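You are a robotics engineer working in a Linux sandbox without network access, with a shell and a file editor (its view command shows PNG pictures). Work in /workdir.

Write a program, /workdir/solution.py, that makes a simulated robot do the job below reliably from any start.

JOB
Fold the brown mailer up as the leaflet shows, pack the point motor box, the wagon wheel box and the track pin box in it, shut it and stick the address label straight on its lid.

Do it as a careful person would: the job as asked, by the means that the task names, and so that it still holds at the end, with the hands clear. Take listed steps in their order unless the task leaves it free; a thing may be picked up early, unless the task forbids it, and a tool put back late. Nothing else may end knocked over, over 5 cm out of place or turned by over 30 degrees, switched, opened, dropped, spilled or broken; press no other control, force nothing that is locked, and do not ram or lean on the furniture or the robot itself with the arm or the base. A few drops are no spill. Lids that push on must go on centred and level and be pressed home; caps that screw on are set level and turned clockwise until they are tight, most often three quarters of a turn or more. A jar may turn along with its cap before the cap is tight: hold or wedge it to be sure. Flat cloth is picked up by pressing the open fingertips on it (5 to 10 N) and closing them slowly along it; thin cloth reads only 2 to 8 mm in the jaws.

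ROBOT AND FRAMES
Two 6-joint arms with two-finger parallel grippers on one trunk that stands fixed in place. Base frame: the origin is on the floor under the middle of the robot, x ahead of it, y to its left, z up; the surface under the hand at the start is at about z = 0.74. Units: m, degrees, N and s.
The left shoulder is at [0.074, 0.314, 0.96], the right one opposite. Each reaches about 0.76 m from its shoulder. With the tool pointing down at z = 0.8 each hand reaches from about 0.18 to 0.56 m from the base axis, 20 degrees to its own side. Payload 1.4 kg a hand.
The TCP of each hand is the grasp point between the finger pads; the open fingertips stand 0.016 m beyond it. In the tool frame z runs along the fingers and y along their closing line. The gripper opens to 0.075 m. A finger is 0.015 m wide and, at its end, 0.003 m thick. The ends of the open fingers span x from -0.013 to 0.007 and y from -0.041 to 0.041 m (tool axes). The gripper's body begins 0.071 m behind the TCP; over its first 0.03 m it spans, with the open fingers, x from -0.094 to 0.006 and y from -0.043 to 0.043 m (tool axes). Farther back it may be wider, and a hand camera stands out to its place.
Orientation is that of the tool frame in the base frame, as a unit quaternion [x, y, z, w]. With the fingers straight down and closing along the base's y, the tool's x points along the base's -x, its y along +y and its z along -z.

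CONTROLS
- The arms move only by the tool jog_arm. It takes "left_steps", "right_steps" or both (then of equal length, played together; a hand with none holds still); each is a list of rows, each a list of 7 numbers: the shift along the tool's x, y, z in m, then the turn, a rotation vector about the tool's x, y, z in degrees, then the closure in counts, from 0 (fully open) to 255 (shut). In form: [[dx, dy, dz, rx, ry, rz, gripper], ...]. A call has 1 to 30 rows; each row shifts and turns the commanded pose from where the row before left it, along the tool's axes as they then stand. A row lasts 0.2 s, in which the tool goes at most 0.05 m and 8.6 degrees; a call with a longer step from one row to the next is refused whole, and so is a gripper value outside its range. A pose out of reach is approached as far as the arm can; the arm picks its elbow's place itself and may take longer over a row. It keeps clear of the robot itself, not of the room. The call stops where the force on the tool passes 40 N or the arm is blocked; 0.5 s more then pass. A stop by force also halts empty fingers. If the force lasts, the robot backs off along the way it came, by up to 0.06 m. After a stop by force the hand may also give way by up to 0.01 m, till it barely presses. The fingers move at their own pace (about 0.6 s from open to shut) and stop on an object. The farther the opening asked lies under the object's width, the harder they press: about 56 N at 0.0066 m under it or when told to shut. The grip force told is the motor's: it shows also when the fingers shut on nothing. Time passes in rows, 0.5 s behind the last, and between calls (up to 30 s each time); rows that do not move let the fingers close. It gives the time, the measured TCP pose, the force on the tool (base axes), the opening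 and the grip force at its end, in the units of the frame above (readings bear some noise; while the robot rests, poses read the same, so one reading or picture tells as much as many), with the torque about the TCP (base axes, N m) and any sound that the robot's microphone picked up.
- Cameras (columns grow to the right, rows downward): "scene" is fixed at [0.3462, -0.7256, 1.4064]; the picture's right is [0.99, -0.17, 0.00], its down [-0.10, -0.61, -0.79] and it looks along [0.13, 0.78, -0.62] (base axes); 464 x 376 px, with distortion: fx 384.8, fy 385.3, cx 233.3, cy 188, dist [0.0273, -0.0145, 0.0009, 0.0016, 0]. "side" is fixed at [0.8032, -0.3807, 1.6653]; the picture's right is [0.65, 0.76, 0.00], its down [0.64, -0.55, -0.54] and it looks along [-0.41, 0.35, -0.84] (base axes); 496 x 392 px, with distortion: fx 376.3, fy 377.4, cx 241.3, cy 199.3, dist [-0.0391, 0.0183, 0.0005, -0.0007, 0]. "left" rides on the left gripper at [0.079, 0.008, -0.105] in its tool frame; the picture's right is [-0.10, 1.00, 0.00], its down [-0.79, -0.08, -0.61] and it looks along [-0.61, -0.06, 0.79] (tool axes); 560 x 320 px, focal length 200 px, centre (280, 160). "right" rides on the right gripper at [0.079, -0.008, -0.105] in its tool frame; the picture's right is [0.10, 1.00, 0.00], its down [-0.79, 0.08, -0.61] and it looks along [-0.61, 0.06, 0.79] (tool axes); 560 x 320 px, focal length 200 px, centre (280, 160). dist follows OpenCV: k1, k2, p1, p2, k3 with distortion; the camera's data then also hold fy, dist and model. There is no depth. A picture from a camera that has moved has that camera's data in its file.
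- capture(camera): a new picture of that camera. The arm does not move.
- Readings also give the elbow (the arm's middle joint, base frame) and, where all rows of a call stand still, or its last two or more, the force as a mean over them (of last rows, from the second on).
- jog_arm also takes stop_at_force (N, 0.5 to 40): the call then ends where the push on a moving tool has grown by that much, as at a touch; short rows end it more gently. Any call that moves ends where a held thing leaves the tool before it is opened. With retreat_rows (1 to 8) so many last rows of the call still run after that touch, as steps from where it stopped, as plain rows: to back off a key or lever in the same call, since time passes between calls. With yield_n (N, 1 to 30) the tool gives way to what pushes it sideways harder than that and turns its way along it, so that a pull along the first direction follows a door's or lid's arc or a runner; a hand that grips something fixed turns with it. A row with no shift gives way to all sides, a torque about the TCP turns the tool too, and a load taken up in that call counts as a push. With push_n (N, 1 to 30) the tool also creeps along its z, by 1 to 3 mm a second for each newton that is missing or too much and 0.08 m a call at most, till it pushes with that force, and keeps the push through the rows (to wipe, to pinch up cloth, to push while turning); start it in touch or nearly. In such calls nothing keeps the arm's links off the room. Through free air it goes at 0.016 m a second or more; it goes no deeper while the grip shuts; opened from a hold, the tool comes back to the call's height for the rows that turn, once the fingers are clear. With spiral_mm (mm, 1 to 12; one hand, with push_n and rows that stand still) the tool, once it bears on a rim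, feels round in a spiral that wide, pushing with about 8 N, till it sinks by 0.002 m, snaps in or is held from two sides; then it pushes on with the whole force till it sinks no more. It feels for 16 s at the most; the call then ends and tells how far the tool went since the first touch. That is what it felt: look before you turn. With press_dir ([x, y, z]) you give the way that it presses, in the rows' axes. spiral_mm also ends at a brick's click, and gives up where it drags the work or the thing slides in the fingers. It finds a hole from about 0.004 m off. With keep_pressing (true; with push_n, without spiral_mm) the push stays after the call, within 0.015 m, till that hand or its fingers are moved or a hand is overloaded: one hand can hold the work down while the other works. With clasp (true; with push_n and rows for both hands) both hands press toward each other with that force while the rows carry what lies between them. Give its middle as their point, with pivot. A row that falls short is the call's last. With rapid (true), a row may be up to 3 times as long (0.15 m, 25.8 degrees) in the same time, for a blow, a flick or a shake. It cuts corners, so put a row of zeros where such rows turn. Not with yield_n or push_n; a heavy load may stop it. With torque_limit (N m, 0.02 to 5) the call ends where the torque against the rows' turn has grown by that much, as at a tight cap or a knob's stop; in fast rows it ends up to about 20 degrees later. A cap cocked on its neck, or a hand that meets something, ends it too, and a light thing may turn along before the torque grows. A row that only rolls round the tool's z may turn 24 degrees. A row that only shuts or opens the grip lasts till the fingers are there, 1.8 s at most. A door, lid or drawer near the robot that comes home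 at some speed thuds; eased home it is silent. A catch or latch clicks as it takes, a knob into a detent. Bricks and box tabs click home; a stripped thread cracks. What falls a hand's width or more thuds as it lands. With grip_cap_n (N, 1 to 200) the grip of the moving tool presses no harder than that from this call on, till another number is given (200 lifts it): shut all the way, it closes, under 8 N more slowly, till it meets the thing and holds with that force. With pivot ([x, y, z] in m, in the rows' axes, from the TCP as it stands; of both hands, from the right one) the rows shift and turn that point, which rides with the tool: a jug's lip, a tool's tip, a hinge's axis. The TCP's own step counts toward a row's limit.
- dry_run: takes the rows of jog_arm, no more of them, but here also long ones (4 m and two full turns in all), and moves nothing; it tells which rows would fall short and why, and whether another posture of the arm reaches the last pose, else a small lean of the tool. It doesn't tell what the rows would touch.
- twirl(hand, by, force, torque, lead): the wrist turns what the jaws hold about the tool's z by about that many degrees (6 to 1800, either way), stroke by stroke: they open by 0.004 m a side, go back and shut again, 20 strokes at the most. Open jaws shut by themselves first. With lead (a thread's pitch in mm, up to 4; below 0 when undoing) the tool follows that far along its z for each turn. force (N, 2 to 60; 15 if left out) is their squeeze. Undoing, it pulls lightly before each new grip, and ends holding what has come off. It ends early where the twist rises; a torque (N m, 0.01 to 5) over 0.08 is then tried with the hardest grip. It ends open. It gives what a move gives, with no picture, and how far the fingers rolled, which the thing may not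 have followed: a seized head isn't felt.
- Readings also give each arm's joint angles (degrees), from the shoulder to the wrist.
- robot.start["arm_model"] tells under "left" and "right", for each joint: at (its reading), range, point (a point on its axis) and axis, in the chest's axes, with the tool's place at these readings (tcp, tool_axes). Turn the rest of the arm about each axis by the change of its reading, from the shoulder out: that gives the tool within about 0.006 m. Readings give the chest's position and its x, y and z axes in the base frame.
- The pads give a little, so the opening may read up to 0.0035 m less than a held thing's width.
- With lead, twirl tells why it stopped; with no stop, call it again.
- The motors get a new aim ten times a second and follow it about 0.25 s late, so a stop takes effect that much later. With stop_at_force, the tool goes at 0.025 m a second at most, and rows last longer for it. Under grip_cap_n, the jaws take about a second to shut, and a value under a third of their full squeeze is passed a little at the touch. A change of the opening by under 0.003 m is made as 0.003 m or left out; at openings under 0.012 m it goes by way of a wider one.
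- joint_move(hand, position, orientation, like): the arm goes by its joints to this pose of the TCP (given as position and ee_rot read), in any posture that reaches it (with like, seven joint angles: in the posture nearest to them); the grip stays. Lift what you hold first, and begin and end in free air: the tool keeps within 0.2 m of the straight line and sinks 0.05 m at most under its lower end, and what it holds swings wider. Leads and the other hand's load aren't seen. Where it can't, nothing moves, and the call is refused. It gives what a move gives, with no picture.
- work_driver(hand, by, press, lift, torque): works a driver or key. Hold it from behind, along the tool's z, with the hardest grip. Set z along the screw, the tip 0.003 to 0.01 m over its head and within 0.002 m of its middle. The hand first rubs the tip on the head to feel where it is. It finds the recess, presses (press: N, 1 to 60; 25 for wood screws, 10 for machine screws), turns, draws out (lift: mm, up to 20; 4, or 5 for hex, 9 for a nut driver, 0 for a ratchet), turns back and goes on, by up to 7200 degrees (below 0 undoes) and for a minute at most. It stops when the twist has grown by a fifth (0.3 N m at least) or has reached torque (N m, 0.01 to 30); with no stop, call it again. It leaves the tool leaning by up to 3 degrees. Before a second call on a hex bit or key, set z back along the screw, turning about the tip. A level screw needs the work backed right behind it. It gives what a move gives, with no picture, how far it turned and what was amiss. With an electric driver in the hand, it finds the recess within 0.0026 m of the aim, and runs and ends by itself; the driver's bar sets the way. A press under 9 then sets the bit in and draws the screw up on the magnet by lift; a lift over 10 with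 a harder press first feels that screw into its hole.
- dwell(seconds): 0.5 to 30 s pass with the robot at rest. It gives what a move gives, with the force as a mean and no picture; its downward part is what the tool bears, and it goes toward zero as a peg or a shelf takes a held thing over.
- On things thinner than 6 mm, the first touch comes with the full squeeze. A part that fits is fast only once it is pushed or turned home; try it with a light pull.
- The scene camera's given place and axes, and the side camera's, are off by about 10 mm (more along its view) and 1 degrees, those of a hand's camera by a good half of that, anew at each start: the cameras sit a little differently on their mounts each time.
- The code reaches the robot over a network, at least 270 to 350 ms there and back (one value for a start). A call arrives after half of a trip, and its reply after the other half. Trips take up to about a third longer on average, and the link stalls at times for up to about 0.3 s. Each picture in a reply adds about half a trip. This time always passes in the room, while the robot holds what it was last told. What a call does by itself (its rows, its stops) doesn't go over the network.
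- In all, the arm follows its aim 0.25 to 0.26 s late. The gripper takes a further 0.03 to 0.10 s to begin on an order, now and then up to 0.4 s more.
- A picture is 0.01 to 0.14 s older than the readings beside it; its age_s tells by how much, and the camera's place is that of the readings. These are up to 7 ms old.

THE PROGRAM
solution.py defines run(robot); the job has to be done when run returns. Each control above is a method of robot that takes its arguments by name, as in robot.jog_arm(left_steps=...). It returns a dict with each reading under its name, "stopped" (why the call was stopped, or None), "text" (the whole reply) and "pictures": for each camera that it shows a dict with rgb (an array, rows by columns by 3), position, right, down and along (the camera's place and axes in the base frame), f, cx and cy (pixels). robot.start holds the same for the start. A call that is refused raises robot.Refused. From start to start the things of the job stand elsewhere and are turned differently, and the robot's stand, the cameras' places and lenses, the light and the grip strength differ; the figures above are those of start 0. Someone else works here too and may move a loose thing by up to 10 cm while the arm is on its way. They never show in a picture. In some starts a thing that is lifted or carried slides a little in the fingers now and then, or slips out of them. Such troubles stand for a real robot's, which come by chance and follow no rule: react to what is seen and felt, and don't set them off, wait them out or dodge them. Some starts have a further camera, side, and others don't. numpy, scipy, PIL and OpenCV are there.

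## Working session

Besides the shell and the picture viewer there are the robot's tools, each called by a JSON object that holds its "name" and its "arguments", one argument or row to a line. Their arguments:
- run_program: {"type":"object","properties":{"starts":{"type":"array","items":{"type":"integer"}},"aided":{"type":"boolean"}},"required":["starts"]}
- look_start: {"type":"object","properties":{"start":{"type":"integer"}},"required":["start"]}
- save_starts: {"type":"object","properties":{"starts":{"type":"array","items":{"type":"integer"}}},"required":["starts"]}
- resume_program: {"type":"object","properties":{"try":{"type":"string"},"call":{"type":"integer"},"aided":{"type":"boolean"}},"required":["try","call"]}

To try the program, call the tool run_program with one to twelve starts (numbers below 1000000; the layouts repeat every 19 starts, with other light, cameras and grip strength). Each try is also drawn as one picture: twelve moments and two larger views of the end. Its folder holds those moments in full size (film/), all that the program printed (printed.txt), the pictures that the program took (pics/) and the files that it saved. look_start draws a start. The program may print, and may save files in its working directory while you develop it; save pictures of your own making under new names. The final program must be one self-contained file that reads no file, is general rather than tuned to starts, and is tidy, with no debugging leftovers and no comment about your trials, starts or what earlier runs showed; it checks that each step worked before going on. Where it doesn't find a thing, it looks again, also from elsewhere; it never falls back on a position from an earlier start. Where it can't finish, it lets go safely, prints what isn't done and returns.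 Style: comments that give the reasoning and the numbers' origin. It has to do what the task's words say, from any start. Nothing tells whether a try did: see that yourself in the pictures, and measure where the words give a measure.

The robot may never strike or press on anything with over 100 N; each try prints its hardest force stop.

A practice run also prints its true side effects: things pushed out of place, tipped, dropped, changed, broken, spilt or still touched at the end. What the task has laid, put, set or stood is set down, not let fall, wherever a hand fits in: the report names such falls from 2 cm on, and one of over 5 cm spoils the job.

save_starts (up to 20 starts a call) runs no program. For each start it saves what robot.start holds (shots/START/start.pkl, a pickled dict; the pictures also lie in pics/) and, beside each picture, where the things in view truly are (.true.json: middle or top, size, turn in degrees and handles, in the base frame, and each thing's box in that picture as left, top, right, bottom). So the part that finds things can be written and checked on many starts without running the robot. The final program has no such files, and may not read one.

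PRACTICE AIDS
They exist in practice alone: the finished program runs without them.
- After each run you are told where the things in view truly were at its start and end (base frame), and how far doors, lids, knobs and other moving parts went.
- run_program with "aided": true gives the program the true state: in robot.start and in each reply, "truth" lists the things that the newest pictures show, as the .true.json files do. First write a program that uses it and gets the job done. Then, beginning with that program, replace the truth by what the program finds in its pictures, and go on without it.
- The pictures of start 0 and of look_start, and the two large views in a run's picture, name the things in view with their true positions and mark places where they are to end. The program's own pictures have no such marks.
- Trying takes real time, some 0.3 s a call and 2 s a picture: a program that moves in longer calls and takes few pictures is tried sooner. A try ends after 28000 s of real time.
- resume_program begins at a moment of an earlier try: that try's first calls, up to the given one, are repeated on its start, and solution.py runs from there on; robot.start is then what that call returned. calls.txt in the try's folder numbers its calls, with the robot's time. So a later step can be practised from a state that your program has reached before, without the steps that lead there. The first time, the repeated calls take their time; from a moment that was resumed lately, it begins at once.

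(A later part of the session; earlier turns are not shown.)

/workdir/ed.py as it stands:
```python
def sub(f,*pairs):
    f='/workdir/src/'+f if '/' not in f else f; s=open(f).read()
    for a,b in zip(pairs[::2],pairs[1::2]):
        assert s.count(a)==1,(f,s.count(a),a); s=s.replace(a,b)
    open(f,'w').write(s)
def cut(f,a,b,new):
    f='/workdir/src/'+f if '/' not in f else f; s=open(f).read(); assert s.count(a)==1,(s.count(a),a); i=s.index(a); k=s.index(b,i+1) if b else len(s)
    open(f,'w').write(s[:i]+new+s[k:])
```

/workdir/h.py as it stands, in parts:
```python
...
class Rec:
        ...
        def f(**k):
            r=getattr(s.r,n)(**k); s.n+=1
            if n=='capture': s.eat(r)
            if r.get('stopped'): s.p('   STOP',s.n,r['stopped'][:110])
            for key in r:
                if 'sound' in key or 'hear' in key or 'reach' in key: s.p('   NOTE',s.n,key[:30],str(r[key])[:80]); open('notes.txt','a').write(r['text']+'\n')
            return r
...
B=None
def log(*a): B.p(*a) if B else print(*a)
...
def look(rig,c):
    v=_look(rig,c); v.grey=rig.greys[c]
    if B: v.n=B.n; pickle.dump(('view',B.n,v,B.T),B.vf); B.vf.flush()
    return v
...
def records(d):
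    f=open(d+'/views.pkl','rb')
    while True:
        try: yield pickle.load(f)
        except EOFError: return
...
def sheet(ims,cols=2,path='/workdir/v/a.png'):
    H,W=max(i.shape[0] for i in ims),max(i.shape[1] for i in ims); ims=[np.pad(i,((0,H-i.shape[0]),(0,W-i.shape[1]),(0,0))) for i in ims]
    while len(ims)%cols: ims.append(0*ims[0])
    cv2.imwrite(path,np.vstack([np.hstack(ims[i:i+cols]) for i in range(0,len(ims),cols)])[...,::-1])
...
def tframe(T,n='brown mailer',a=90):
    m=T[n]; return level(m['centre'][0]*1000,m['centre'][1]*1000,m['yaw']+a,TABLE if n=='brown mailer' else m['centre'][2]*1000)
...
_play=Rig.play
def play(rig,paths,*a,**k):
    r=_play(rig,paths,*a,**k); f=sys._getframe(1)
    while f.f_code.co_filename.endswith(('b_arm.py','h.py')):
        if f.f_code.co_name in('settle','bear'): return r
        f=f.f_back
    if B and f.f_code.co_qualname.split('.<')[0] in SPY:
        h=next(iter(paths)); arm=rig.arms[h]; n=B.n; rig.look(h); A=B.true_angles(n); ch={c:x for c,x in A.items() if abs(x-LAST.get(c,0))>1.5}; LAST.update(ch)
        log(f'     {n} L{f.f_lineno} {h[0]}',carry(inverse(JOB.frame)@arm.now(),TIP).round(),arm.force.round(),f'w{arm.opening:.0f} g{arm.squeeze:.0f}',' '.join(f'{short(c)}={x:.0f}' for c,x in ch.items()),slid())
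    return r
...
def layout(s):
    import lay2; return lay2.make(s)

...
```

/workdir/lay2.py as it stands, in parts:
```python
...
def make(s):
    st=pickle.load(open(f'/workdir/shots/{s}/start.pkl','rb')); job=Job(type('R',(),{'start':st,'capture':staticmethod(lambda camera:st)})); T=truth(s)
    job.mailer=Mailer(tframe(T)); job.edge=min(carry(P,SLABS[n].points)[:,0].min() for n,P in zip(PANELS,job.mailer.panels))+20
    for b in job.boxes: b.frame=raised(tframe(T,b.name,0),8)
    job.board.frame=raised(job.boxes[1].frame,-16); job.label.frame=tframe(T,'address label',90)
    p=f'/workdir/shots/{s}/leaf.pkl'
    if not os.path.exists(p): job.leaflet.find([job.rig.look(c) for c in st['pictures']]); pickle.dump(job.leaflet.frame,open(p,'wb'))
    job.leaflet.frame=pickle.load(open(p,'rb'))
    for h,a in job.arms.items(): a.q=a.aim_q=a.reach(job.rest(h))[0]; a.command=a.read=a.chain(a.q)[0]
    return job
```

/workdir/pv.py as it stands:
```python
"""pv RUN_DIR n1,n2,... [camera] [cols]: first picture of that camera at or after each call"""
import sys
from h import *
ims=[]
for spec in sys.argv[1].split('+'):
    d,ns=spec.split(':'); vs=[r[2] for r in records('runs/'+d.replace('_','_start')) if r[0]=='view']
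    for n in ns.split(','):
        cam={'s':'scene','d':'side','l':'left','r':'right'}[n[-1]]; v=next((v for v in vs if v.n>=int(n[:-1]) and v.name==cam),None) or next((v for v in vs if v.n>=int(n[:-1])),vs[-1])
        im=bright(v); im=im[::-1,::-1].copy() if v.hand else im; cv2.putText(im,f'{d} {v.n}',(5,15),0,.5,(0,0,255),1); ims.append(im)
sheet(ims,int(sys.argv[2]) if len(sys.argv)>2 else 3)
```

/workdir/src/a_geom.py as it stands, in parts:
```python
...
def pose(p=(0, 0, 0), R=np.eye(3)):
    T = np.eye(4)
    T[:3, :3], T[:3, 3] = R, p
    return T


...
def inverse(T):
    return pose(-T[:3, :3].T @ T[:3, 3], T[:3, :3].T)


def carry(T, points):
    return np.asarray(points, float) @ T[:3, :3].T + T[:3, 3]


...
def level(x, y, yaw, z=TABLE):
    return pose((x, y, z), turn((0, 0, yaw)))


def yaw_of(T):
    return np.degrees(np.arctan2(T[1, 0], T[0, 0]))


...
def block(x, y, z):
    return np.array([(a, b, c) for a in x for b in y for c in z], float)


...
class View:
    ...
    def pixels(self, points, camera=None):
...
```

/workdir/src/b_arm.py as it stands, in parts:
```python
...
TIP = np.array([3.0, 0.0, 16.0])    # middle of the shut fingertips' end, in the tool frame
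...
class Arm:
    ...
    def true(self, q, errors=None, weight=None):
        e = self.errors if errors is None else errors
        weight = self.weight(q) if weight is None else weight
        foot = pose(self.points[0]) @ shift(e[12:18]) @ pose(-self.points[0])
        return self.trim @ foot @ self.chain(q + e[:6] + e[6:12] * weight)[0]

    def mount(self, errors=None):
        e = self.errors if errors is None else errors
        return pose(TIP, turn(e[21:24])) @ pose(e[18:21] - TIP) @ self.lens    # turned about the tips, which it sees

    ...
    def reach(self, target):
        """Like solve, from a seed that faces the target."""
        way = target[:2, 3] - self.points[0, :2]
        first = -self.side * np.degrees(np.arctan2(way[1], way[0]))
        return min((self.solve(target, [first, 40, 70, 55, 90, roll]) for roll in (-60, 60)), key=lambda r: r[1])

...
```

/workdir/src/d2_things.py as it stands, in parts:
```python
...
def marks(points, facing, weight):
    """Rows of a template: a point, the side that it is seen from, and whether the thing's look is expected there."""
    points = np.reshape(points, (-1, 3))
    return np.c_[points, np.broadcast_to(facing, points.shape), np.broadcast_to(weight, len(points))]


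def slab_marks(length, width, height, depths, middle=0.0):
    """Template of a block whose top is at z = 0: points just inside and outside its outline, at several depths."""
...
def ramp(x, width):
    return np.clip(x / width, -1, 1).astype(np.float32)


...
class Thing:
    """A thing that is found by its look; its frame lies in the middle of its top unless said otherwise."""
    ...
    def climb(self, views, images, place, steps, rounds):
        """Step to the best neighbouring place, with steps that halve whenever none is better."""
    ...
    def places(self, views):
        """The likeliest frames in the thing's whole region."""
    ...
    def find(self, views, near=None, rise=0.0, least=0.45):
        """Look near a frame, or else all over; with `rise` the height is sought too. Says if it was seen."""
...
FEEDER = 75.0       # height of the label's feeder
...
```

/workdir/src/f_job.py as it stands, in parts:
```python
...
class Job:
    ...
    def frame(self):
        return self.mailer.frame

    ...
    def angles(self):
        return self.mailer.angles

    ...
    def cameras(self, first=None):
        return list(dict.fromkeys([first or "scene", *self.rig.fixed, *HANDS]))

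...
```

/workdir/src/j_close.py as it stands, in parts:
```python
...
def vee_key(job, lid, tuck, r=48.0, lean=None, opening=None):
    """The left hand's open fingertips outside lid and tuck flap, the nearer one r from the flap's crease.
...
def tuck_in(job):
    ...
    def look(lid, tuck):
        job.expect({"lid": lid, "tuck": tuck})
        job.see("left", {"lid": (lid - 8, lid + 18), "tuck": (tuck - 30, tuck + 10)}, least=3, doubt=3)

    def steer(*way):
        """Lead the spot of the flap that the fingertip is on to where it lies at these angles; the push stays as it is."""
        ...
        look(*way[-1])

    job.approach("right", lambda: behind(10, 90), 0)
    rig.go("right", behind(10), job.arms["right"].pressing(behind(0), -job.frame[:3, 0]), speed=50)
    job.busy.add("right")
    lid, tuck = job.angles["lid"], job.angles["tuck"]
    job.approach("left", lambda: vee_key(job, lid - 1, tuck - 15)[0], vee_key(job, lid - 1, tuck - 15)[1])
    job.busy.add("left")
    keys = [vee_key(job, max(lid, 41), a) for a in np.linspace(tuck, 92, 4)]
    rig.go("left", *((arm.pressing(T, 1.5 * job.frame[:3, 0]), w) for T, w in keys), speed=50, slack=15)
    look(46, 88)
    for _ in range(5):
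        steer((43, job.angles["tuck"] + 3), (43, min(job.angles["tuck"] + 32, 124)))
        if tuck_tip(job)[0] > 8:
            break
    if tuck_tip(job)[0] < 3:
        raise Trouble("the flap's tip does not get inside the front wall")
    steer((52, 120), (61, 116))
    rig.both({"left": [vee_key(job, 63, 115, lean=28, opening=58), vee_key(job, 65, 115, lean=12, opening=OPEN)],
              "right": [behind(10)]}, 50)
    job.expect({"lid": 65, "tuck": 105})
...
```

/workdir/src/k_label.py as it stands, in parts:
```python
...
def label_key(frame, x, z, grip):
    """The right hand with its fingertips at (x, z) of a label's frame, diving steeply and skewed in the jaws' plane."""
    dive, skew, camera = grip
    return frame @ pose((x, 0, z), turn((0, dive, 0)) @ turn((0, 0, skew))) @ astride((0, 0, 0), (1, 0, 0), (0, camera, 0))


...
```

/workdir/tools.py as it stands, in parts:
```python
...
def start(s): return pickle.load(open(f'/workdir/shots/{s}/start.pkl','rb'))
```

View /workdir/v/a.png

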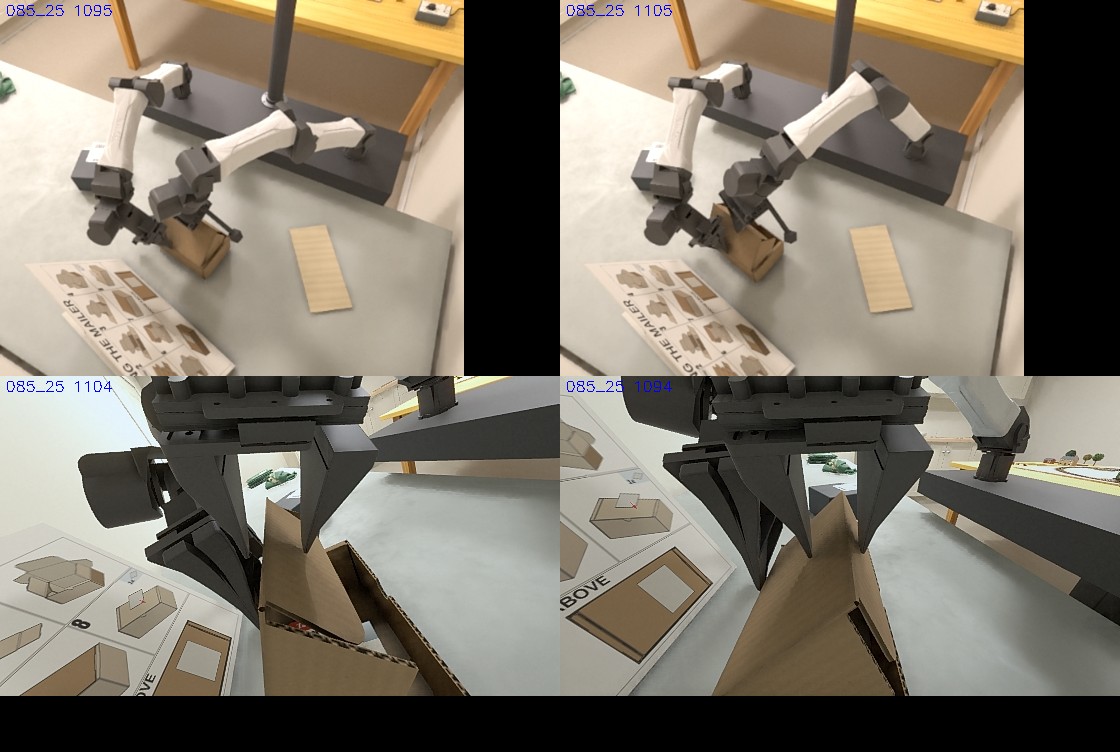

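```bash
cd /workdir && cat src/d2_things.py; cat > t1.py <<'EOF'
from h import *
for c in ('085_start25/ck_shut','085_start25/ck_last'):
    n,job,T=pickle.load(open(f'runs/{c}.pkl','rb')); L=job.label; print(n,L.frame[:3,3],yaw_of(L.frame),L.quality,T['address label']['centre'],T['address label']['yaw'])
print([(r[1],r[2].name) for r in records('runs/085_start25') if r[0]=='view' and r[1]>1129])
EOF
python3 t1.py;  python3 pv.py 085_25:1130s,1130d,1132r,1140r 2
```

```text
# ---------------------------------------------------------------- seeing the other things

def marks(points, facing, weight):
    """Rows of a template: a point, the side that it is seen from, and whether the thing's look is expected there."""
    points = np.reshape(points, (-1, 3))
    return np.c_[points, np.broadcast_to(facing, points.shape), np.broadcast_to(weight, len(points))]


def slab_marks(length, width, height, depths, middle=0.0):
    """Template of a block whose top is at z = 0: points just inside and outside its outline, at several depths."""
    rows = []
    for out, half, span in (((1, 0, 0), length, width), ((-1, 0, 0), length, width),
                            ((0, 1, 0), width, length), ((0, -1, 0), width, length)):
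        out = np.array(out, float)
        edge = out * half / 2 + np.outer(np.linspace(-0.42, 0.42, 7), np.cross(UP, out) * span) + (middle, 0, 0)
        for d in depths:
            # The outline runs along the foot of a side that faces the camera, and along the top of the others.
            rows += [marks(edge - d * out, UP, 1), marks(edge + d * out, -out, -1),
                     marks(edge + d * out - height * UP, out, -1), marks(edge - (height - min(d, height / 2)) * UP, out, 1)]
    return np.vstack(rows)


def masked(view, mailer, panels):
    """The view with these panels of the mailer counted as hidden."""
    view = copy(view)
    view.hidden = view.hidden.copy()
    for name in panels:
        cover(view, carry(mailer.panel(name), SLABS[name].pieces[0]))
    return view


def ramp(x, width):
    return np.clip(x / width, -1, 1).astype(np.float32)


def brown(view):
    """Card is 0.46 redder than blue by the table's measure, the board 0.3; the dark and the boxes are left out."""
    return ramp(np.minimum.reduce([view.red - view.blue - 0.2, 0.6 - view.red, view.light + 1.6]), 0.12)


class Thing:
    """A thing that is found by its look; its frame lies in the middle of its top unless said otherwise."""

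    def __init__(self, name, likeness, template, solid, top, region, yaws, size=None):
        self.name, self.likeness, self.template, self.solid, self.size = name, likeness, template, Solid(solid), size
        self.top, self.region, self.yaws, self.frame = top, region, yaws, None

    def agreement(self, views, images, places, template):
        """For places (x, y, yaw, z): how much speaks for each in the views, and how much was in sight to judge by."""
        c, s = cosd(places[:, 2:3]), sind(places[:, 2:3])
        X, facing = (np.stack([c * x - s * y, s * x + c * y, z + 0 * c], -1) for x, y, z in (template.T[:3], template.T[3:6]))
        X += places[:, None, [0, 1, 3]]
        score, support = np.zeros((2, len(places)))
        for view, image in zip(views, images):
            uv = view.pixels(X)
            seen = view.shows(uv) & (view.depth(X) > 25) & (((view.pose[:3, 3] - X) * facing).sum(-1) > 0)
            seen = seen * np.minimum(view.f[0] / np.maximum(view.depth(X), 25), 1.2) ** 2     # a near view tells more
            score += (seen * view.sample(uv, image)) @ template[:, 6]
            support += seen @ abs(template[:, 6])
        return score, support

    def climb(self, views, images, place, steps, rounds):
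        """Step to the best neighbouring place, with steps that halve whenever none is better."""
        moves = np.unique(np.stack(np.meshgrid(*[(-1, 0, 1)] * 4), -1).reshape(-1, 4) * steps, axis=0)
        for _ in range(4 * rounds):
            score, support = self.agreement(views, images, place + moves, self.template)
            best = score.argmax()
            place = place + moves[best]
            if not moves[best].any():
                moves, rounds = moves / 2, rounds - 1
                if not rounds:
                    break
        return score[best], support[best], place

    def places(self, views):
        """The likeliest frames in the thing's whole region."""
        images = [self.likeness(v) for v in views]
        x0, x1, y0, y1 = self.region
        spots = block(range(x0, x1, 10), range(y0, y1, 10), [0]) @ np.eye(3, 4) + (0, 0, 0, self.top)
        if self.size:       # where nothing of the right look is near, there is no need to try
            ring = marks(block((-14, 0, 14), (-14, 0, 14), [0]), UP, 1)
            score, support = self.agreement(views, images, spots, ring)
            spots = spots[score > -0.6 * support]
        places = (spots[::1 if self.size else 3, None] + np.outer(self.yaws, (0, 0, 1, 0))).reshape(-1, 4)
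        few = self.template[::1 + len(self.template) // 70]
        score = np.concatenate([[]] + [self.agreement(views, images, places[i:i + 3000], few)[0] for i in range(0, len(places), 3000)])
        seeds = []
        for place in places[np.argsort(-score)[:400]]:
            if len(seeds) < 8 and all(np.linalg.norm(place - seed) > 22 for seed in seeds):
                seeds.append(place)
        return [level(*seed) for seed in seeds]

    def find(self, views, near=None, rise=0.0, least=0.45):
        """Look near a frame, or else all over; with `rise` the height is sought too. Says if it was seen."""
        images = [self.likeness(v) for v in views]
        tries = [self.climb(views, images, np.r_[T[:2, 3], yaw_of(T), T[2, 3]], (6, 6, 6, 0), 1)
                 for T in (self.places(views) if near is None else [near, near @ level(0, 0, 180, 0)])]
        if not tries:
            return False
        score, support, place = self.climb(views, images, max(tries, key=lambda t: t[0])[2], (3, 3, 3, rise), 5)
        self.quality = score / max(support, 0.05 * abs(self.template[:, 6]).sum())
        if self.quality > least:
            self.frame = level(*place)
        return self.quality > least


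def box(name, size, likeness):
    """A box has one colour, but for a white band along the right half of its top."""
    length, width, height = size
    template = slab_marks(*size, (1, 3, 7))
    template[(template[:, 5] > 0) & (template[:, 1] < 0.1 * width), 6] = 0
    band = block(np.linspace(-0.4, 0.4, 7) * length, (-0.3 * width, -0.05 * width), [0])
    template = np.r_[template[template[:, 6] != 0], marks(band, UP, -1), marks(band * (1, -1, 1) + (0, 0.1 * width, 0), UP, 1)]
    return Thing(name, likeness, template, [block((-length / 2, length / 2), (-width / 2, width / 2), (-height, 0))],
                 TABLE + BOARD + height, (150, 830, -330, 660), range(0, 360, 20), size)


BOARD = 6.0         # thickness of the board that the boxes lie on
FEEDER = 75.0       # height of the label's feeder


def other_things():
    """The boxes, largest first, the label on its feeder, the board and the leaflet; measures are from pictures."""
    boxes = [box("point motor box", (85, 50, 17), lambda v: ramp(np.minimum(-0.1 - v.red, 0.3 - abs(v.blue)), 0.08)),
             box("wagon wheel box", (75, 45, 16), lambda v: ramp(np.minimum(-0.3 - v.blue - v.red, 0.55 - v.red), 0.2)),
             box("track pin box", (60, 40, 16), lambda v: ramp(v.red + 0.3 * v.blue - 0.4, 0.25))]
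    # The white label's last 24 mm stand out over the near edge of the dark feeder.
    label = slab_marks(80, 60, 0, (0.7, 2, 6))
    label = np.r_[label[(label[:, 0] > -8) & ((label[:, 6] < 0) | (label[:, 5] > 0))],
                  marks(block((0, 30, 60, 90), (-48, 48), [0]), UP, -3), marks(block((60, 90), (-20, 20), [0]), UP, -3)]
    label = Thing("label", lambda v: ramp(np.exp(v.light) - 0.95, 0.5), label,
                  [block((-16, 102), (-60, 60), (-FEEDER, 0)), block((-41, 0), (-31, 31), (-2, 1))],
                  TABLE + FEEDER, (230, 680, -620, -120), range(-60, 61, 10), (80, 60, 0))
    board = Thing("board", lambda v: ramp(np.maximum(v.red - v.blue - 0.15, -0.15 - v.red), 0.1), slab_marks(110, 240, BOARD, (3, 10)),
                  [block((-55, 55), (-120, 120), (-BOARD, 0))], TABLE + BOARD, (200, 780, 130, 600), range(0, 180, 10), (110, 240, BOARD))
    # The leaflet's frame is the middle of its foot; it leans at 60 degrees and has ten dark pictures in three rows.
    slope = turn((0, -60, 0))
    pictures = np.r_[block((140, 225), (-153, -52, 52, 153), [0]), block([55], (-85, 102), [0]), block([55], (-145, 80), [0])]
    paper = np.r_[block((188, 115), (-195, -98, 4, 104, 200), [0]), block((20, 55), (-190, -20, 25, 185), [0])]
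    sheet = np.r_[marks(pictures @ slope.T, slope[:, 2], -1.5), marks(paper @ slope.T, slope[:, 2], 1)]
    leaflet = Thing("leaflet", lambda v: ramp(v.light - cv2.blur(v.light, (41, 41)), 0.15), sheet,
                    [np.r_[block((0, 165), (-212, 212), [0]), block([155], (-212, 212), [268])]], TABLE, (540, 950, -250, 250), range(-30, 31, 6))
    return boxes, label, board, leaflet


def mailer_thing(mailer):
    """The mailer in its present shape as a thing to look for: it is brown all over."""
    flat = block(range(-120, 310, 16), range(-232, 240, 16), [CARD])
    points = np.vstack([carry(T, flat[covers(name, flat[:, :2])]) for name, T in unfold(mailer.angles).items()])
    return Thing("mailer", brown, marks(points, UP, 1), SLABS["floor"].pieces, TABLE, (180, 600, -250, 250), range(-45, 46, 5), (1, 1, 1))
1129 [ 377.4 -431.1  815. ] 23.375000000000004 0.24627310850136516 [0.375, -0.424, 0.815] -68.0
1148 [ 424.  -415.2  815. ] 52.3125 0.5316463340391606 [0.421, -0.414, 0.815] -52.0
[(1130, 'scene'), (1131, 'side'), (1132, 'scene'), (1133, 'side'), (1134, 'left'), (1135, 'right'), (1137, 'right'), (1138, 'scene'), (1139, 'side'), (1141, 'right'), (1144, 'right'), (1145, 'scene'), (1146, 'side'), (1147, 'left'), (1148, 'right')]
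```

View /workdir/v/a.png

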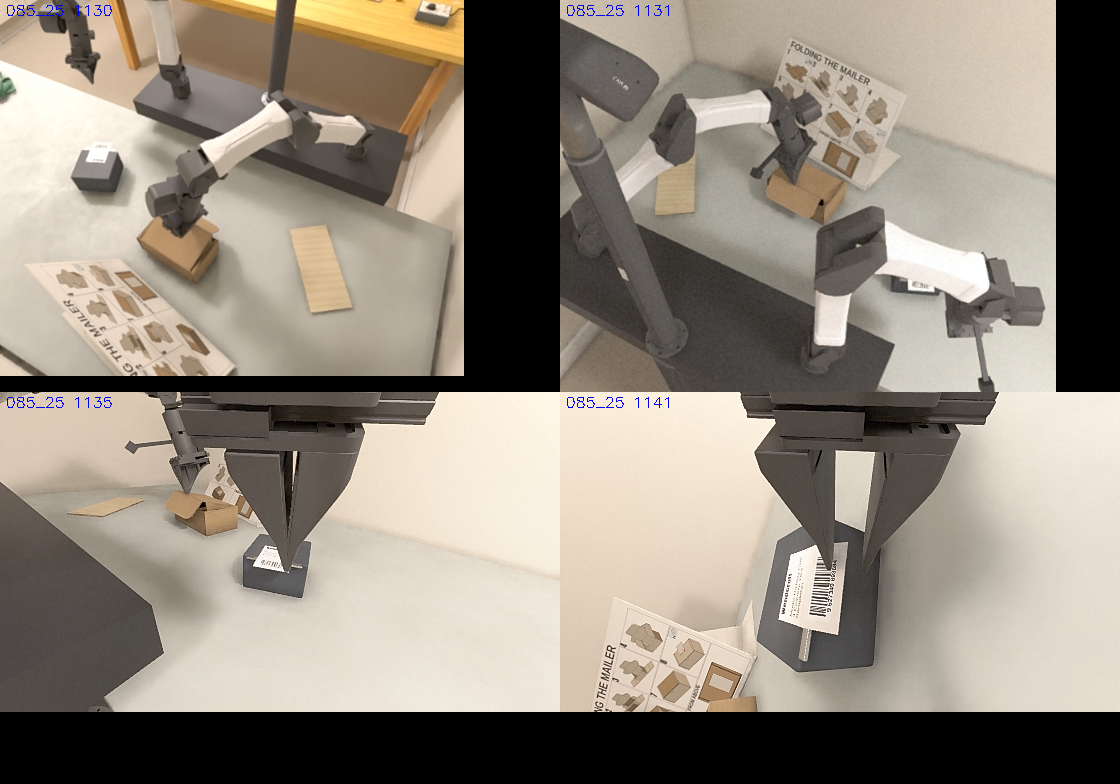

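```bash
cd /workdir && cat > t1.py <<'EOF'
from h import *
V={r[1]:r[2] for r in records('runs/085_start25') if r[0]=='view'}
n,job,T=pickle.load(open(f'runs/085_start25/ck_shut.pkl','rb')); L=job.label; F0=L.frame; Ft=tframe(T,'address label')
for ns,near,rise in (((1130,1131),F0,0),((1132,1133,1134,1135),None,0),((1137,1138,1139),None,0),((1137,),F0,2),((1141,),F0,2),((1135,),F0,2),((1130,),F0,0)):
    L.find([V[i] for i in ns],near,rise,least=-1); print(ns,round(L.quality,2),gap(Ft,L.frame)[[0,1,2,5]])
ims=[]
for i in (1130,1137,1141):
    v=V[i]; im=v.rgb.copy(); c=v.pixels(carry(Ft,[(20,0,-20)]))[0]; k=6 if not v.hand else 2; M=np.array([[k,0,190-k*c[0]],[0,k,190-k*c[1]]],float)
    a=cv2.warpAffine(im,M,(380,380),flags=cv2.INTER_CUBIC)
    for p,w in zip(v.pixels(carry(Ft,L.template[:,:3])),L.template[:,6]): cv2.circle(a,tuple(int(x) for x in M@np.r_[p,1]),1,(0,255,0) if w>0 else (255,0,0),-1)
    ims.append(a)
sheet(ims,3)
EOF
python3 t1.py
```

```text
(1130, 1131) 0.41 [3.9 2.8 0.  1. ]
(1132, 1133, 1134, 1135) 0.44 [-35.8 145.7   0.  -11.8]
(1137, 1138, 1139) 0.59 [2.9 2.1 0.  1.1]
(1137,) 0.64 [0.3 3.9 4.9 1.7]
(1141,) 0.66 [-0.6  3.6  2.   1.4]
(1135,) 0.56 [  6.9  -5.6  -3.  179.9]
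(1130,) 0.41 [3.9 2.8 0.  1. ]
```

View /workdir/v/a.png

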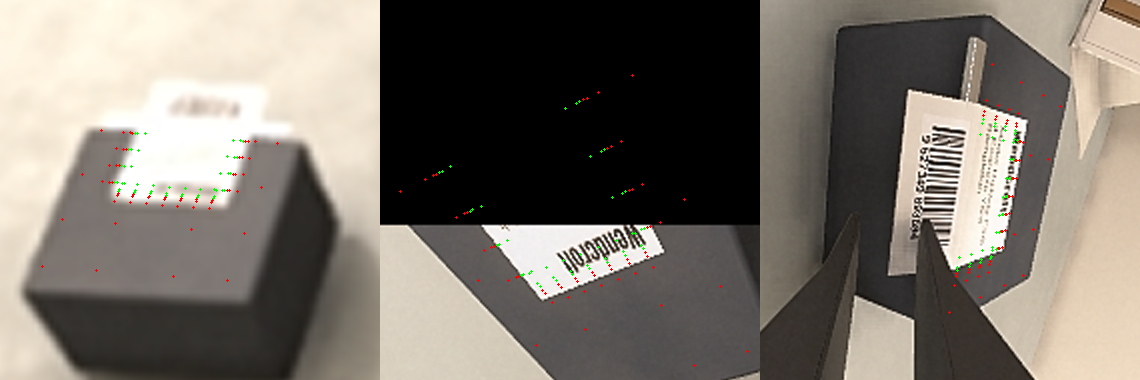

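```bash
cd /workdir && cat src/e_room.py | sed -n 1,106p; grep -n "jog" runs/085_start25/calls.txt | tail -4; cat > t1.py <<'EOF'
from h import *
V={r[1]:r[2] for r in records('runs/085_start25') if r[0]=='view'}
n,job,T=pickle.load(open(f'runs/085_start25/ck_shut.pkl','rb')); L=job.label; Ft=tframe(T,'address label'); a=job.arms['right']
for i in (1137,1141,1144): print(i,V[i].q,carry(inverse(Ft)@a.true(V[i].q),TIP))
L.find([V[i] for i in (1137,1138,1139)]); F=L.frame; print(gap(Ft,F)); L.find([V[1141]],F,2); print(gap(Ft,L.frame),L.quality)
EOF
python3 t1.py
```

```text
# ---------------------------------------------------------------- keeping clear

# The stand that carries the arms, measured in the fixed cameras' pictures; it overhangs the table.
# The robot refuses poses that come within about 12 mm of it.
STAND = Solid([block((-100, 170), (-430, 430), (850, 880))], 25)


class Posture:
    """An arm at given joint readings, with what is needed to measure its room."""

    def __init__(self, arm, q=None, opening=None):
        self.q = arm.aim_q if q is None else q
        self.tool = arm.true(self.q)
        self.solids = hand_solids(int(round(arm.grip if opening is None else opening)))
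        self.balls, self.radii = arm.links(self.q)
        self.load = arm.load

    def from_body(self, solid, T, first=0):
        """Room between a solid and all of the arm but its fingers."""
        links = solid.distance(carry(inverse(T), self.balls[first:])) - self.radii[first:]
        return min(links.min(), clearance(self.solids[1], self.tool, solid, T))

    def from_fingers(self, solid, T):
        room = clearance(self.solids[0], self.tool, solid, T)
        return min(room, clearance(self.load[0], self.tool @ self.load[1], solid, T)) if self.load else room

    def from_arm(self, other):
        links = np.linalg.norm(self.balls[:, None] - other.balls, axis=2) - self.radii[:, None] - other.radii
        mine = [min(self.from_body(s, other.tool), self.from_fingers(s, other.tool)) for s in other.solids]
        theirs = [(s.distance(carry(inverse(self.tool), other.balls)) - other.radii).min() for s in self.solids]
        return min(links.min(), *mine, *theirs)

    def room(self, things, other=None):
        """Room to everything, by name; a name that starts with "fingers" is the fingers' room."""
        lowest = [carry(self.tool, s.points)[:, 2].min() for s in self.solids]
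        out = {"fingers table": lowest[0] - TABLE, "table": min(lowest[1], (self.balls[:, 2] - self.radii).min()) - TABLE,
               "stand": min(self.from_body(STAND, np.eye(4), 8), self.from_fingers(STAND, np.eye(4))) - 12}
        for name, (solid, T) in things.items():
            out[name], out["fingers " + name] = self.from_body(solid, T), self.from_fingers(solid, T)
        if other:
            out["other arm"] = self.from_arm(other)
        return out


def other_hand(hand):
    return HANDS[hand == "left"]


def panels_of(mailer):
    return {name: (SLABS[name], T) for name, T in zip(PANELS, mailer.panels)}


def route(arm, goal, opening, things, other, guard=0.0):
    """Joint readings that lead through free air from where the arm is to the goal's, or None.

    The stops on offer lie up, back and aside from both ends, on the arm's own side, and at random
    near those. The shortest way over them is tried, and a leg that is not free is struck out.
    """
    def room(q):
        return np.array(list(Posture(arm, q, opening).room(things, other).values()))

    def far(a, b):
        return abs(a - b) @ [1, 1, 0.8, 0.4, 0.3, 0.2]      # about 8 mm of the hand's way a unit

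    ends = [(q, room(q)) for q in (arm.aim_q, goal)]
    # The robot guards itself against its stand and its other arm, so there the margin only has to spare a refusal.
    margin = np.array([{"stand": guard, "other arm": 10 + guard}.get(n, 18) for n in Posture(arm).room(things, other)])

    def fits(q):
        """Near its ends a route may be as tight as they are; from there the margin grows."""
        return (room(q) >= np.min([margin] + [np.minimum(r, r / 2) - 2 + 0.5 * far(q, end) for end, r in ends], axis=0)).all()

    @cache
    def free(i, k):
        count = int(np.ceil(max(far(stops[i], stops[k]) / 2.5, 1)))
        return all(fits(stops[i] + (stops[k] - stops[i]) * n / count) for n in sorted(range(1, count), key=lambda n: -(n & -n)))

    def offers():
        """More and more stops: none, then the likely ones, then random ones."""
        yield []
        poses = [pose(distance * unit(way)) @ arm.true(q) for q, _ in ends for distance in (45, 130)
                 for way in (UP, -arm.true(q)[:3, 2], (-1, arm.side, 1), (0, arm.side, 0.2))]
        yield ([arm.solve(T, ends[i // 8][0])[0] for i, T in enumerate(poses)]
               + [arm.reach(tool((x, y * arm.side, 940), (20, 0)))[0] for x, y in ((320, 240), (340, 400), (480, 420))])
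        for _ in range(4):
            yield [np.clip(stops[i] + dice.normal(0, [10, 10, 12, 18, 18, 30]), arm.low(), arm.high())
                   for i in dice.integers(len(stops), size=25)]

    stops, dice = [arm.aim_q, goal], np.random.default_rng(0)
    for offer in offers():
        stops += filter(fits, offer)
        cost = (far(np.array(stops)[:, None], np.array(stops)) + 5) ** 2    # short legs are likelier to be free
        while (before := dijkstra(cost, indices=1, return_predecessors=True)[1])[0] > 0:
            way = [0]
            while way[-1] != 1:
                way.append(before[way[-1]])
            blocked = next((leg for leg in zip(way, way[1:]) if not free(*sorted(leg))), None)
            if not blocked:
                for i in range(len(way) - 2, 0, -1):
                    if free(*sorted((way[i - 1], way[i + 1]))):
                        del way[i]
                return [stops[i] for i in way[1:]]
            cost[blocked] = cost[blocked[::-1]] = 0
    return None
1136:1136 1584.9 s jog_arm
1140:1140 1591.7 s jog_arm
1142:1142 1595.8 s jog_arm
1143:1143 1602.8 s jog_arm
1137 [ -5.   12.6 102.7  43.3  89.3  -4.1] [87.  66.4 96.2]
1141 [-53.3  44.3 102.9  49.7  39.3  -5.9] [-36.1  -8.4 -10.7]
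1144 [   6.5   56.3   76.1   80.1  131.4 -103.3] [ 73.6 -12.9  10.5]
[2.9 2.1 0.  0.  0.  1.1]
[  -6.2    1.5   -2.     0.     0.  -177.2] 0.6003490259197164
```

```bash
cd /workdir && cat > e1.py <<'EOF'
from ed import *
cut('d2_things.py','    # The white label\'s last 24','    board = Thing(','''    # The white label's last 24 mm stand out over the near edge of the dark feeder, which is half as bright as the table.
    label, feeder = slab_marks(80, 60, 0, (0.7, 2, 6)), slab_marks(118, 120, FEEDER, (8,), 43) * (1, 1, 1, 1, 1, 1, -0.7)
    label = np.r_[label[(label[:, 0] > -8) & ((label[:, 6] < 0) | (label[:, 5] > 0))], feeder[(feeder[:, 0] > 0) | (feeder[:, 2] < -9)],
                  marks(block((55, 75), (-40, -20, 0, 20, 40), [0]), UP, -3)]
    label = Thing("label", lambda v: ramp(np.exp(v.light) - 0.75, 0.25), label,
                  [block((-16, 102), (-60, 60), (-FEEDER, 0)), block((-41, 0), (-31, 31), (-2, 1))],
                  TABLE + FEEDER, (230, 680, -620, -120), range(-60, 61, 10), (80, 60, 0))
''')
sub('d2_things.py','''        tries = [self.climb(views, images, np.r_[T[:2, 3], yaw_of(T), T[2, 3]], (6, 6, 6, 0), 1)
                 for T in (self.places(views) if near is None else [near, near @ level(0, 0, 180, 0)])]
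''','''        frames = self.places(views) if near is None else [near, near @ level(0, 0, 180, 0)][:1 + (max(self.yaws) > 180)]
        tries = [self.climb(views, images, np.r_[T[:2, 3], yaw_of(T), T[2, 3]], (6, 6, 6, 0), 1) for T in frames]
''')
EOF
python3 e1.py; cat > t1.py <<'EOF'
from h import *
V={r[1]:r[2] for r in records('runs/085_start25') if r[0]=='view'}
n,job,T=pickle.load(open(f'runs/085_start25/ck_shut.pkl','rb')); L=job.label; F0=L.frame; Ft=tframe(T,'address label')
print(carry(inverse(Ft)@V[1141].pose@inverse(job.arms['right'].mount()),TIP))
for ns,near,rise in (((1130,1131),F0,0),((1132,1133,1134,1135),None,0),((1137,1138,1139),None,0),((1137,),F0,2),((1141,),F0,2),((1135,),F0,2),((1130,),F0,0)):
    L.find([V[i] for i in ns],near,rise,least=-1); print(ns,round(L.quality,2),gap(Ft,L.frame)[[0,1,2,5]],end='; ')
print()
class R:
    def __init__(s,st): s.start=st
    def capture(s,camera): return s.start
for s in range(19):
    j=Job(R(pickle.load(open(f'shots/{s}/start.pkl','rb')))); vs=[j.rig.look(c) for c in j.cameras()]; Ft=layout(s).label.frame
    j.label.find(vs,least=-1); q=j.label.quality; g=gap(Ft,j.label.frame)[[0,1,5]].round(); j.label.find(vs[:1],least=-1)
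    print(s,round(q,2),g,round(j.label.quality,2),gap(Ft,j.label.frame)[[0,1,5]].round(),end=' | ')
EOF
python3 t1.py | sed 's/\. / /g; s/\.\]/]/g; s/  */ /g'
```

```text
[-34.4 -8.3 -10.9]
(1130, 1131) 0.34 [5 4.5 0 5.1]; (1132, 1133, 1134, 1135) 0.47 [-35.6 142.9 0 -1.1]; (1137, 1138, 1139) 0.5 [2.9 2.1 0 1.2]; (1137,) 0.54 [0.9 3.8 4.1 1.4]; (1141,) 0.54 [-2.5 3 3 1.4]; (1135,) 0.69 [3.1 6.8 0.2 0.2]; (1130,) 0.34 [5 4.5 0 5.1]; 
0 0.42 [-2 -0 0] 0.77 [-2 -0 -0] | 1 0.33 [ -0 -52 88] 0.57 [-23 -7 2] | 2 0.5 [-6 0 -2] 0.76 [ 6 -0 -0] | 3 0.54 [ 5 11 1] 0.76 [ 5 11 0] | 4 0.35 [-15 4 1] 0.16 [ 16 190 -98] | 5 0.31 [ 5 -2 -2] 0.69 [ 8 -7 -0] | 6 0.43 [ 6 -14 1] 0.64 [5 5 2] | 7 0.35 [-17 -23 1] 0.7 [ 36 -24 -0] | 8 0.42 [ 3 -4 -2] 0.62 [1 5 3] | 9 0.44 [ 4 -4 3] 0.43 [ 4 -4 3] | 10 0.46 [-10 8 -1] 0.71 [ 5 8 -0] | 11 0.46 [-4 30 1] 0.69 [-10 12 1] | 12 0.51 [-19 -2 1] 0.59 [-222 -42 -20] | 13 0.45 [ 6 -11 2] 0.72 [ 6 11 2] | 14 0.43 [-11 10 -1] 0.73 [ 9 -19 -2] | 15 0.55 [-2 -2 -0] 0.57 [ 6 -2 2] | 16 0.37 [ 4 16 2] 0.72 [ 6 -14 0] | 17 0.41 [ 3 -19 2] 0.67 [27 10 -0] | 18 0.42 [ -8 -20 1] 0.64 [10 -6 -1] | 
```

```bash
cd /workdir && cat > t1.py <<'EOF'
from h import *
V={r[1]:r[2] for r in records('runs/085_start25') if r[0]=='view'}
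n,job,T=pickle.load(open(f'runs/085_start25/ck_shut.pkl','rb')); L=job.label; F0=L.frame; Ft=tframe(T,'address label'); a=job.arms['right']; a.trim=np.eye(4)
K=label_key(Ft,-60,5,(45,24,1)); q,m=a.reach(K); print(q,m,V[1141].q,a.limits.T)
ims=[]
for i,ns in ((1130,[1130]),(1132,[1132,1133,1134,1135]),(1133,[1132,1133,1134,1135]),(1135,[1132,1133,1134,1135])):
    L.find([V[k] for k in ns],least=-1)
    v=V[i]; im=(127+120*L.likeness(v)).astype(np.uint8); im=np.dstack([im,im,np.where(v.hidden,255,im).astype(np.uint8)]); c=v.pixels(carry(L.frame,[(20,0,-20)]))[0]; k=3; M=np.array([[k,0,140-k*c[0]],[0,k,140-k*c[1]]],float)
    a=cv2.warpAffine(im,M,(280,280)); t=L.template; X=carry(L.frame,t[:,:3]); ok=((v.pose[:3,3]-X)*(t[:,3:6]@L.frame[:3,:3].T)).sum(1)>0
    for p,w in zip(v.pixels(X[ok]),t[ok,6]): cv2.circle(a,tuple(int(x) for x in M@np.r_[p,1]),1,(0,255,0) if w>0 else (255,0,0),-1)
    ims.append(a)
sheet(ims,4)
EOF
python3 t1.py
```

```text
[-55.3  40.6 103.8  56.2  45.   -5.3] 0.006925425415365538 [-53.3  44.3 102.9  49.7  39.3  -5.9] [[-148.  -88.    2.  -88.    2. -118.]
 [ 173.  118.  175.   88.  178.  118.]]
```

View /workdir/v/a.png

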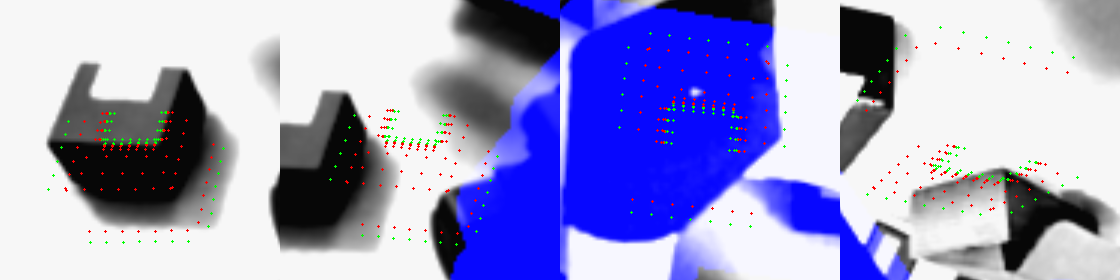

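```bash
cd /workdir && cat > e1.py <<'EOF'
from ed import *
sub('d2_things.py','''lambda v: ramp(np.exp(v.light) - 0.75, 0.25), label,''','''white, label,''',
'''the dark feeder, which is half as bright as the table.''','''the dark feeder.''',
'''class Thing:''','''def white(view):
    """The label is the brightest thing near it; the table has over 0.7 of its light, its feeder under 0.45."""
    brightest = cv2.dilate(view.light, np.ones((161 if view.hand else 61,) * 2, np.uint8))
    return ramp(np.exp(view.light - brightest) - 0.56, 0.14)


class Thing:''')
sub('j_close.py','''    keys = [vee_key(job, max(lid, 41), a) for a in np.linspace(tuck, 92, 4)]
''','''    keys = [vee_key(job, *step) for step in np.linspace((lid + 2, tuck), (54, 94), 4)]
''','look(46, 88)','look(52, 90)','''steer((43, job.angles["tuck"] + 3), (43, min(job.angles["tuck"] + 32, 124)))''',
'''steer((job.angles["lid"] - 1, job.angles["tuck"] + 10), (46, min(job.angles["tuck"] + 32, 122)))''','r=48.0','r=54.0','> 8:','> 6:',
'''{"lid": (lid - 8, lid + 18), "tuck": (tuck - 30, tuck + 10)}''','''{"lid": (34, 68), "tuck": (tuck - 30, tuck + 14)}''')
sub('./h.py','''    r=_play(rig,paths,*a,**k); f=sys._getframe(1)
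''','''    r=_play(rig,paths,*a,**k); f=sys._getframe(1)
    for h in paths:
        d=gap(rig.arms[h].command,rig.arms[h].read)
        if B and f.f_code.co_name=='travel' and np.linalg.norm(d[:3])>11: log('   LAG',B.n,h,d.round(),rig.arms[h].force.round(),rig.arms[h].q.round())
''')
EOF
python3 e1.py; cat > t1.py <<'EOF'
from h import *
V={r[1]:r[2] for r in records('runs/085_start25') if r[0]=='view'}
n,job,T=pickle.load(open(f'runs/085_start25/ck_shut.pkl','rb')); L=job.label; F0=L.frame; Ft=tframe(T,'address label')
for ns,near,rise in (((1130,1131),F0,0),((1132,1133,1134,1135),None,0),((1137,1138,1139),None,0),((1137,),F0,2),((1141,),F0,2),((1135,),F0,2),((1130,),F0,0)):
    L.find([V[i] for i in ns],near,rise,least=-1); print(ns,round(L.quality,2),gap(Ft,L.frame)[[0,1,2,5]],end='; ')
print()
class R:
    def __init__(s,st): s.start=st
    def capture(s,camera): return s.start
for s in range(19):
    j=Job(R(pickle.load(open(f'shots/{s}/start.pkl','rb')))); vs=[j.rig.look(c) for c in j.cameras()]; Ft=layout(s).label.frame
    j.label.find(vs,least=-1); q=j.label.quality; g=gap(Ft,j.label.frame)[[0,1,5]].round(); j.label.find(vs[:1],least=-1)
    print(s,round(q,2),g,round(j.label.quality,2),round(np.linalg.norm(gap(Ft,j.label.frame))),end=' | ')
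EOF
python3 t1.py | sed 's/\. / /g; s/\.\]/]/g; s/  */ /g'
```

```text
(1130, 1131) 0.47 [5.2 4.7 0 4.6]; (1132, 1133, 1134, 1135) 0.5 [-35.4 142.5 0 -1.1]; (1137, 1138, 1139) 0.82 [3 2 0 1.2]; (1137,) 0.92 [-0.2 4.7 5.5 1.4]; (1141,) 0.82 [-0.2 3.8 1.8 1.2]; (1135,) 0.86 [-0.4 3.8 1.8 0.1]; (1130,) 0.47 [5.2 4.7 0 4.6]; 
0 0.46 [-1 0 4] 0.78 2 | 1 0.39 [-10 -48 2] 0.77 26 | 2 0.53 [-8 1 -3] 0.82 6 | 3 0.55 [ 4 11 2] 0.77 12 | 4 0.41 [-16 2 0] 0.15 203 | 5 0.38 [26 28 0] 0.64 9 | 6 0.54 [ 5 -16 -0] 0.7 7 | 7 0.41 [ -9 -26 -2] 0.74 42 | 8 0.47 [ 2 -4 -2] 0.69 7 | 9 0.58 [ 2 -5 1] 0.73 6 | 10 0.47 [-10 7 -1] 0.67 8 | 11 0.5 [-5 32 2] 0.72 16 | 12 0.56 [-20 -4 4] 0.33 145 | 13 0.47 [ 5 -11 2] 0.73 12 | 14 0.57 [-12 9 -2] 0.69 22 | 15 0.64 [-2 -4 1] 0.78 5 | 16 0.46 [ 3 16 4] 0.83 15 | 17 0.46 [ 1 -21 3] 0.68 29 | 18 0.48 [ -7 -20 1] 0.8 11 | 
```

{"name": "resume_program", "arguments": {
  "try": "082_start25",
  "call": 1065,
  "aided": true
}}

```text
start 25: the program ran to its end; ended at 1592 s after 77 calls; force stops 1, the hardest at 40 N; side effects: parcel pins broken; parcel label is still touched; parcel pins was dropped, not set down; track pin box was let fall 5 cm into its place; picture: runs/086_start25/film.png
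truly, at the start (base frame, m): brown mailer middle [0.265, -0.067, 0.741], turned -111.0 degrees; point motor box middle [0.327, 0.282, 0.754], turned 124.0 degrees; brown mailer inside top [0.269, -0.068, 0.743], turned -111.0 degrees; wagon wheel box middle [0.395, 0.328, 0.754], turned 124.0 degrees; track pin box middle [0.463, 0.374, 0.754], turned 124.0 degrees; address label middle [0.375, -0.424, 0.815], turned -68.0 degrees; brown mailer front wall middle [0.179, -0.034, 0.741], turned to 0.0 degrees (shut 90.0, open 0.0); brown mailer back wall middle [0.352, -0.1, 0.741], turned to -0.0 degrees (shut 90.0, open 0.0); brown mailer left outer wall middle [0.311, 0.055, 0.741], turned to -0.0 degrees (shut 90.0, open 0.0); brown mailer left front ear middle [0.22, 0.073, 0.741], turned to -0.0 degrees (shut 90.0, open 0.0); brown mailer left back ear middle [0.392, 0.008, 0.741], turned to 0.0 degrees (shut 90.0, open 0.0); brown mailer right outer wall middle [0.219, -0.189, 0.741], turned to -0.0 degrees (shut 90.0, open 0.0); brown mailer left inner wall middle [0.339, 0.129, 0.741], turned to 0.0 degrees (shut 90.0, open 0.0); brown mailer left wall top middle [0.325, 0.092, 0.741], turned to 0.0 degrees (shut 90.0, open 0.0); brown mailer right back ear middle [0.31, -0.207, 0.741], turned to 0.0 degrees (shut 90.0, open 0.0); brown mailer right wall top middle [0.205, -0.226, 0.741], turned to 0.0 degrees (shut 90.0, open 0.0)
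truly, at the end (base frame, m): brown mailer middle [0.484, -0.018, 0.741], turned -92.0 degrees; address label middle [0.357, -0.409, 0.851], turned -66.0 degrees; label feeder middle [0.415, -0.407, 0.777], turned -68.0 degrees; order board middle [0.394, 0.327, 0.743], turned 124.0 degrees; brown mailer right wall top middle [0.482, -0.108, 0.814], turned to 93.5 degrees (shut 90.0, open 0.0); brown mailer right outer wall middle [0.481, -0.112, 0.778], turned to 89.6 degrees (shut 90.0, open 0.0); brown mailer right lid wing middle [0.478, -0.1, 0.801], turned to 88.9 degrees (shut 90.0, open 0.0); brown mailer left wall top middle [0.487, 0.072, 0.814], turned to 93.7 degrees (shut 90.0, open 0.0); brown mailer left lid wing middle [0.483, 0.064, 0.801], turned to 88.9 degrees (shut 90.0, open 0.0); brown mailer left outer wall middle [0.487, 0.075, 0.778], turned to 89.7 degrees (shut 90.0, open 0.0); brown mailer left inner wall middle [0.487, 0.068, 0.778], turned to 85.7 degrees (shut 90.0, open 0.0); brown mailer tuck flap middle [0.411, -0.016, 0.817], turned to 60.8 degrees (shut 90.0, open 0.0); brown mailer front wall middle [0.428, -0.016, 0.778], turned to 91.0 degrees (shut 90.0, open 0.0); brown mailer lid middle [0.486, -0.018, 0.828], turned to 74.9 degrees (shut 90.0, open 0.0)
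truly, parts that move: brown mailer front wall turns from 90 (shut) to 0 (open) degrees: 0 at the start, 0 to 91.1 on the way, 91 at the end; brown mailer back wall turns from 90 (shut) to 0 (open) degrees: -0 at the start, -0 to 91.1 on the way, 91 at the end; brown mailer left outer wall turns from 90 (shut) to 0 (open) degrees: -0 at the start, -0 to 89.7 on the way, 89.7 at the end; brown mailer left front ear turns from 90 (shut) to 0 (open) degrees: -0 at the start, -0 to 89.5 on the way, 89.5 at the end; brown mailer left back ear turns from 90 (shut) to 0 (open) degrees: 0 at the start, 0 to 0 on the way, 0 at the end; brown mailer right outer wall turns from 90 (shut) to 0 (open) degrees: -0 at the start, -0 to 89.7 on the way, 89.6 at the end; brown mailer left inner wall turns from 90 (shut) to 0 (open) degrees: 0 at the start, 0 to 85.7 on the way, 85.7 at the end; brown mailer left wall top turns from 90 (shut) to 0 (open) degrees: 0 at the start, 0 to 94.2 on the way, 93.7 at the end
```

```bash
cd /workdir; ./sl 86 50
```

```text
== 086_start25
[1075] approach 2v 0.63/206 e[-3 5 2] 
[1084] look 4v 0.71/402 e[-4 6 1] lid=59/58 tuck=85/84
 steer 0 47.6 [9 0.3 3.2] [-24.9 2.8]
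[1089] look 4v 0.71/401 moved[5.6 0.5 -1.5] e[-4 7 2] lid=54/53 tuck=102/102
 steer 0 38.4 [15.2 -2.3 5.3] [-7.6 3.5]
[1093] look 3v 0.73/372 moved[3.7 0.5 0.9] e[-3 6 2] lid=45/44 tuck=119/120
 steer 0 38.1 [13.1 -3.4 3.7] [12.8 13.4]
[1098] look 4v 0.75/380 e[-5 6 1] lid=53/51 tuck=129/131
[1108] approach 4v 0.61/633 moved[1.8 0.9 3.2] e[-3 6 2] lid=86/69 tuck=90/76
 bear 0 10 [-1.8 1.2 7.3] 835.2
 bear 0 10 [-1 0.6 9 ] 834.6
[1119] body0 3v 0.70/502 e[-4 6 2] front=86/91 lid=76/75 tuck=62/61
CHECK shut 1119 88s cpu9 [480 -12] 0
 grip -3 (45, 24, 1)
 1129 L33 r [-150 -431 78] [0 0 1] w20 g0 front=91 back=91 Louter=90 Router=90 Linner=86 Ltop=94 Rtop=94 Lwing=89 lid=75 tuck=61 Rwing=89 
 1132 L35 r [-130 -424 77] [-1 1 0] w20 g0 
 1137 L37 r [-128 -420 89] [-2 -3 7] w0 g56 
 1139 L38 r [-166 -439 159] [1 -1 -1] w0 g56 
CHECK peeled 1140 109s cpu10 [480 -12] 0
 STOP 1142 stopped in row 4 (right hand): the force on the tool passed its limit at 40 N (the readings are from after the
in runner
 File "/workdir/src/k_label.py", line 80, in stick_label
 File "/workdir/src/k_label.py", line 52, in lay_label
 File "/workdir/src/f_job.py", line 162, in approach
 File "/workdir/src/f_job.py", line 131, in travel
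lib.Trouble: the right arm was stopped on its way: stopped in row 4 (right hand): the force on the tool passed its limit at 40 N (the readings are fro
```

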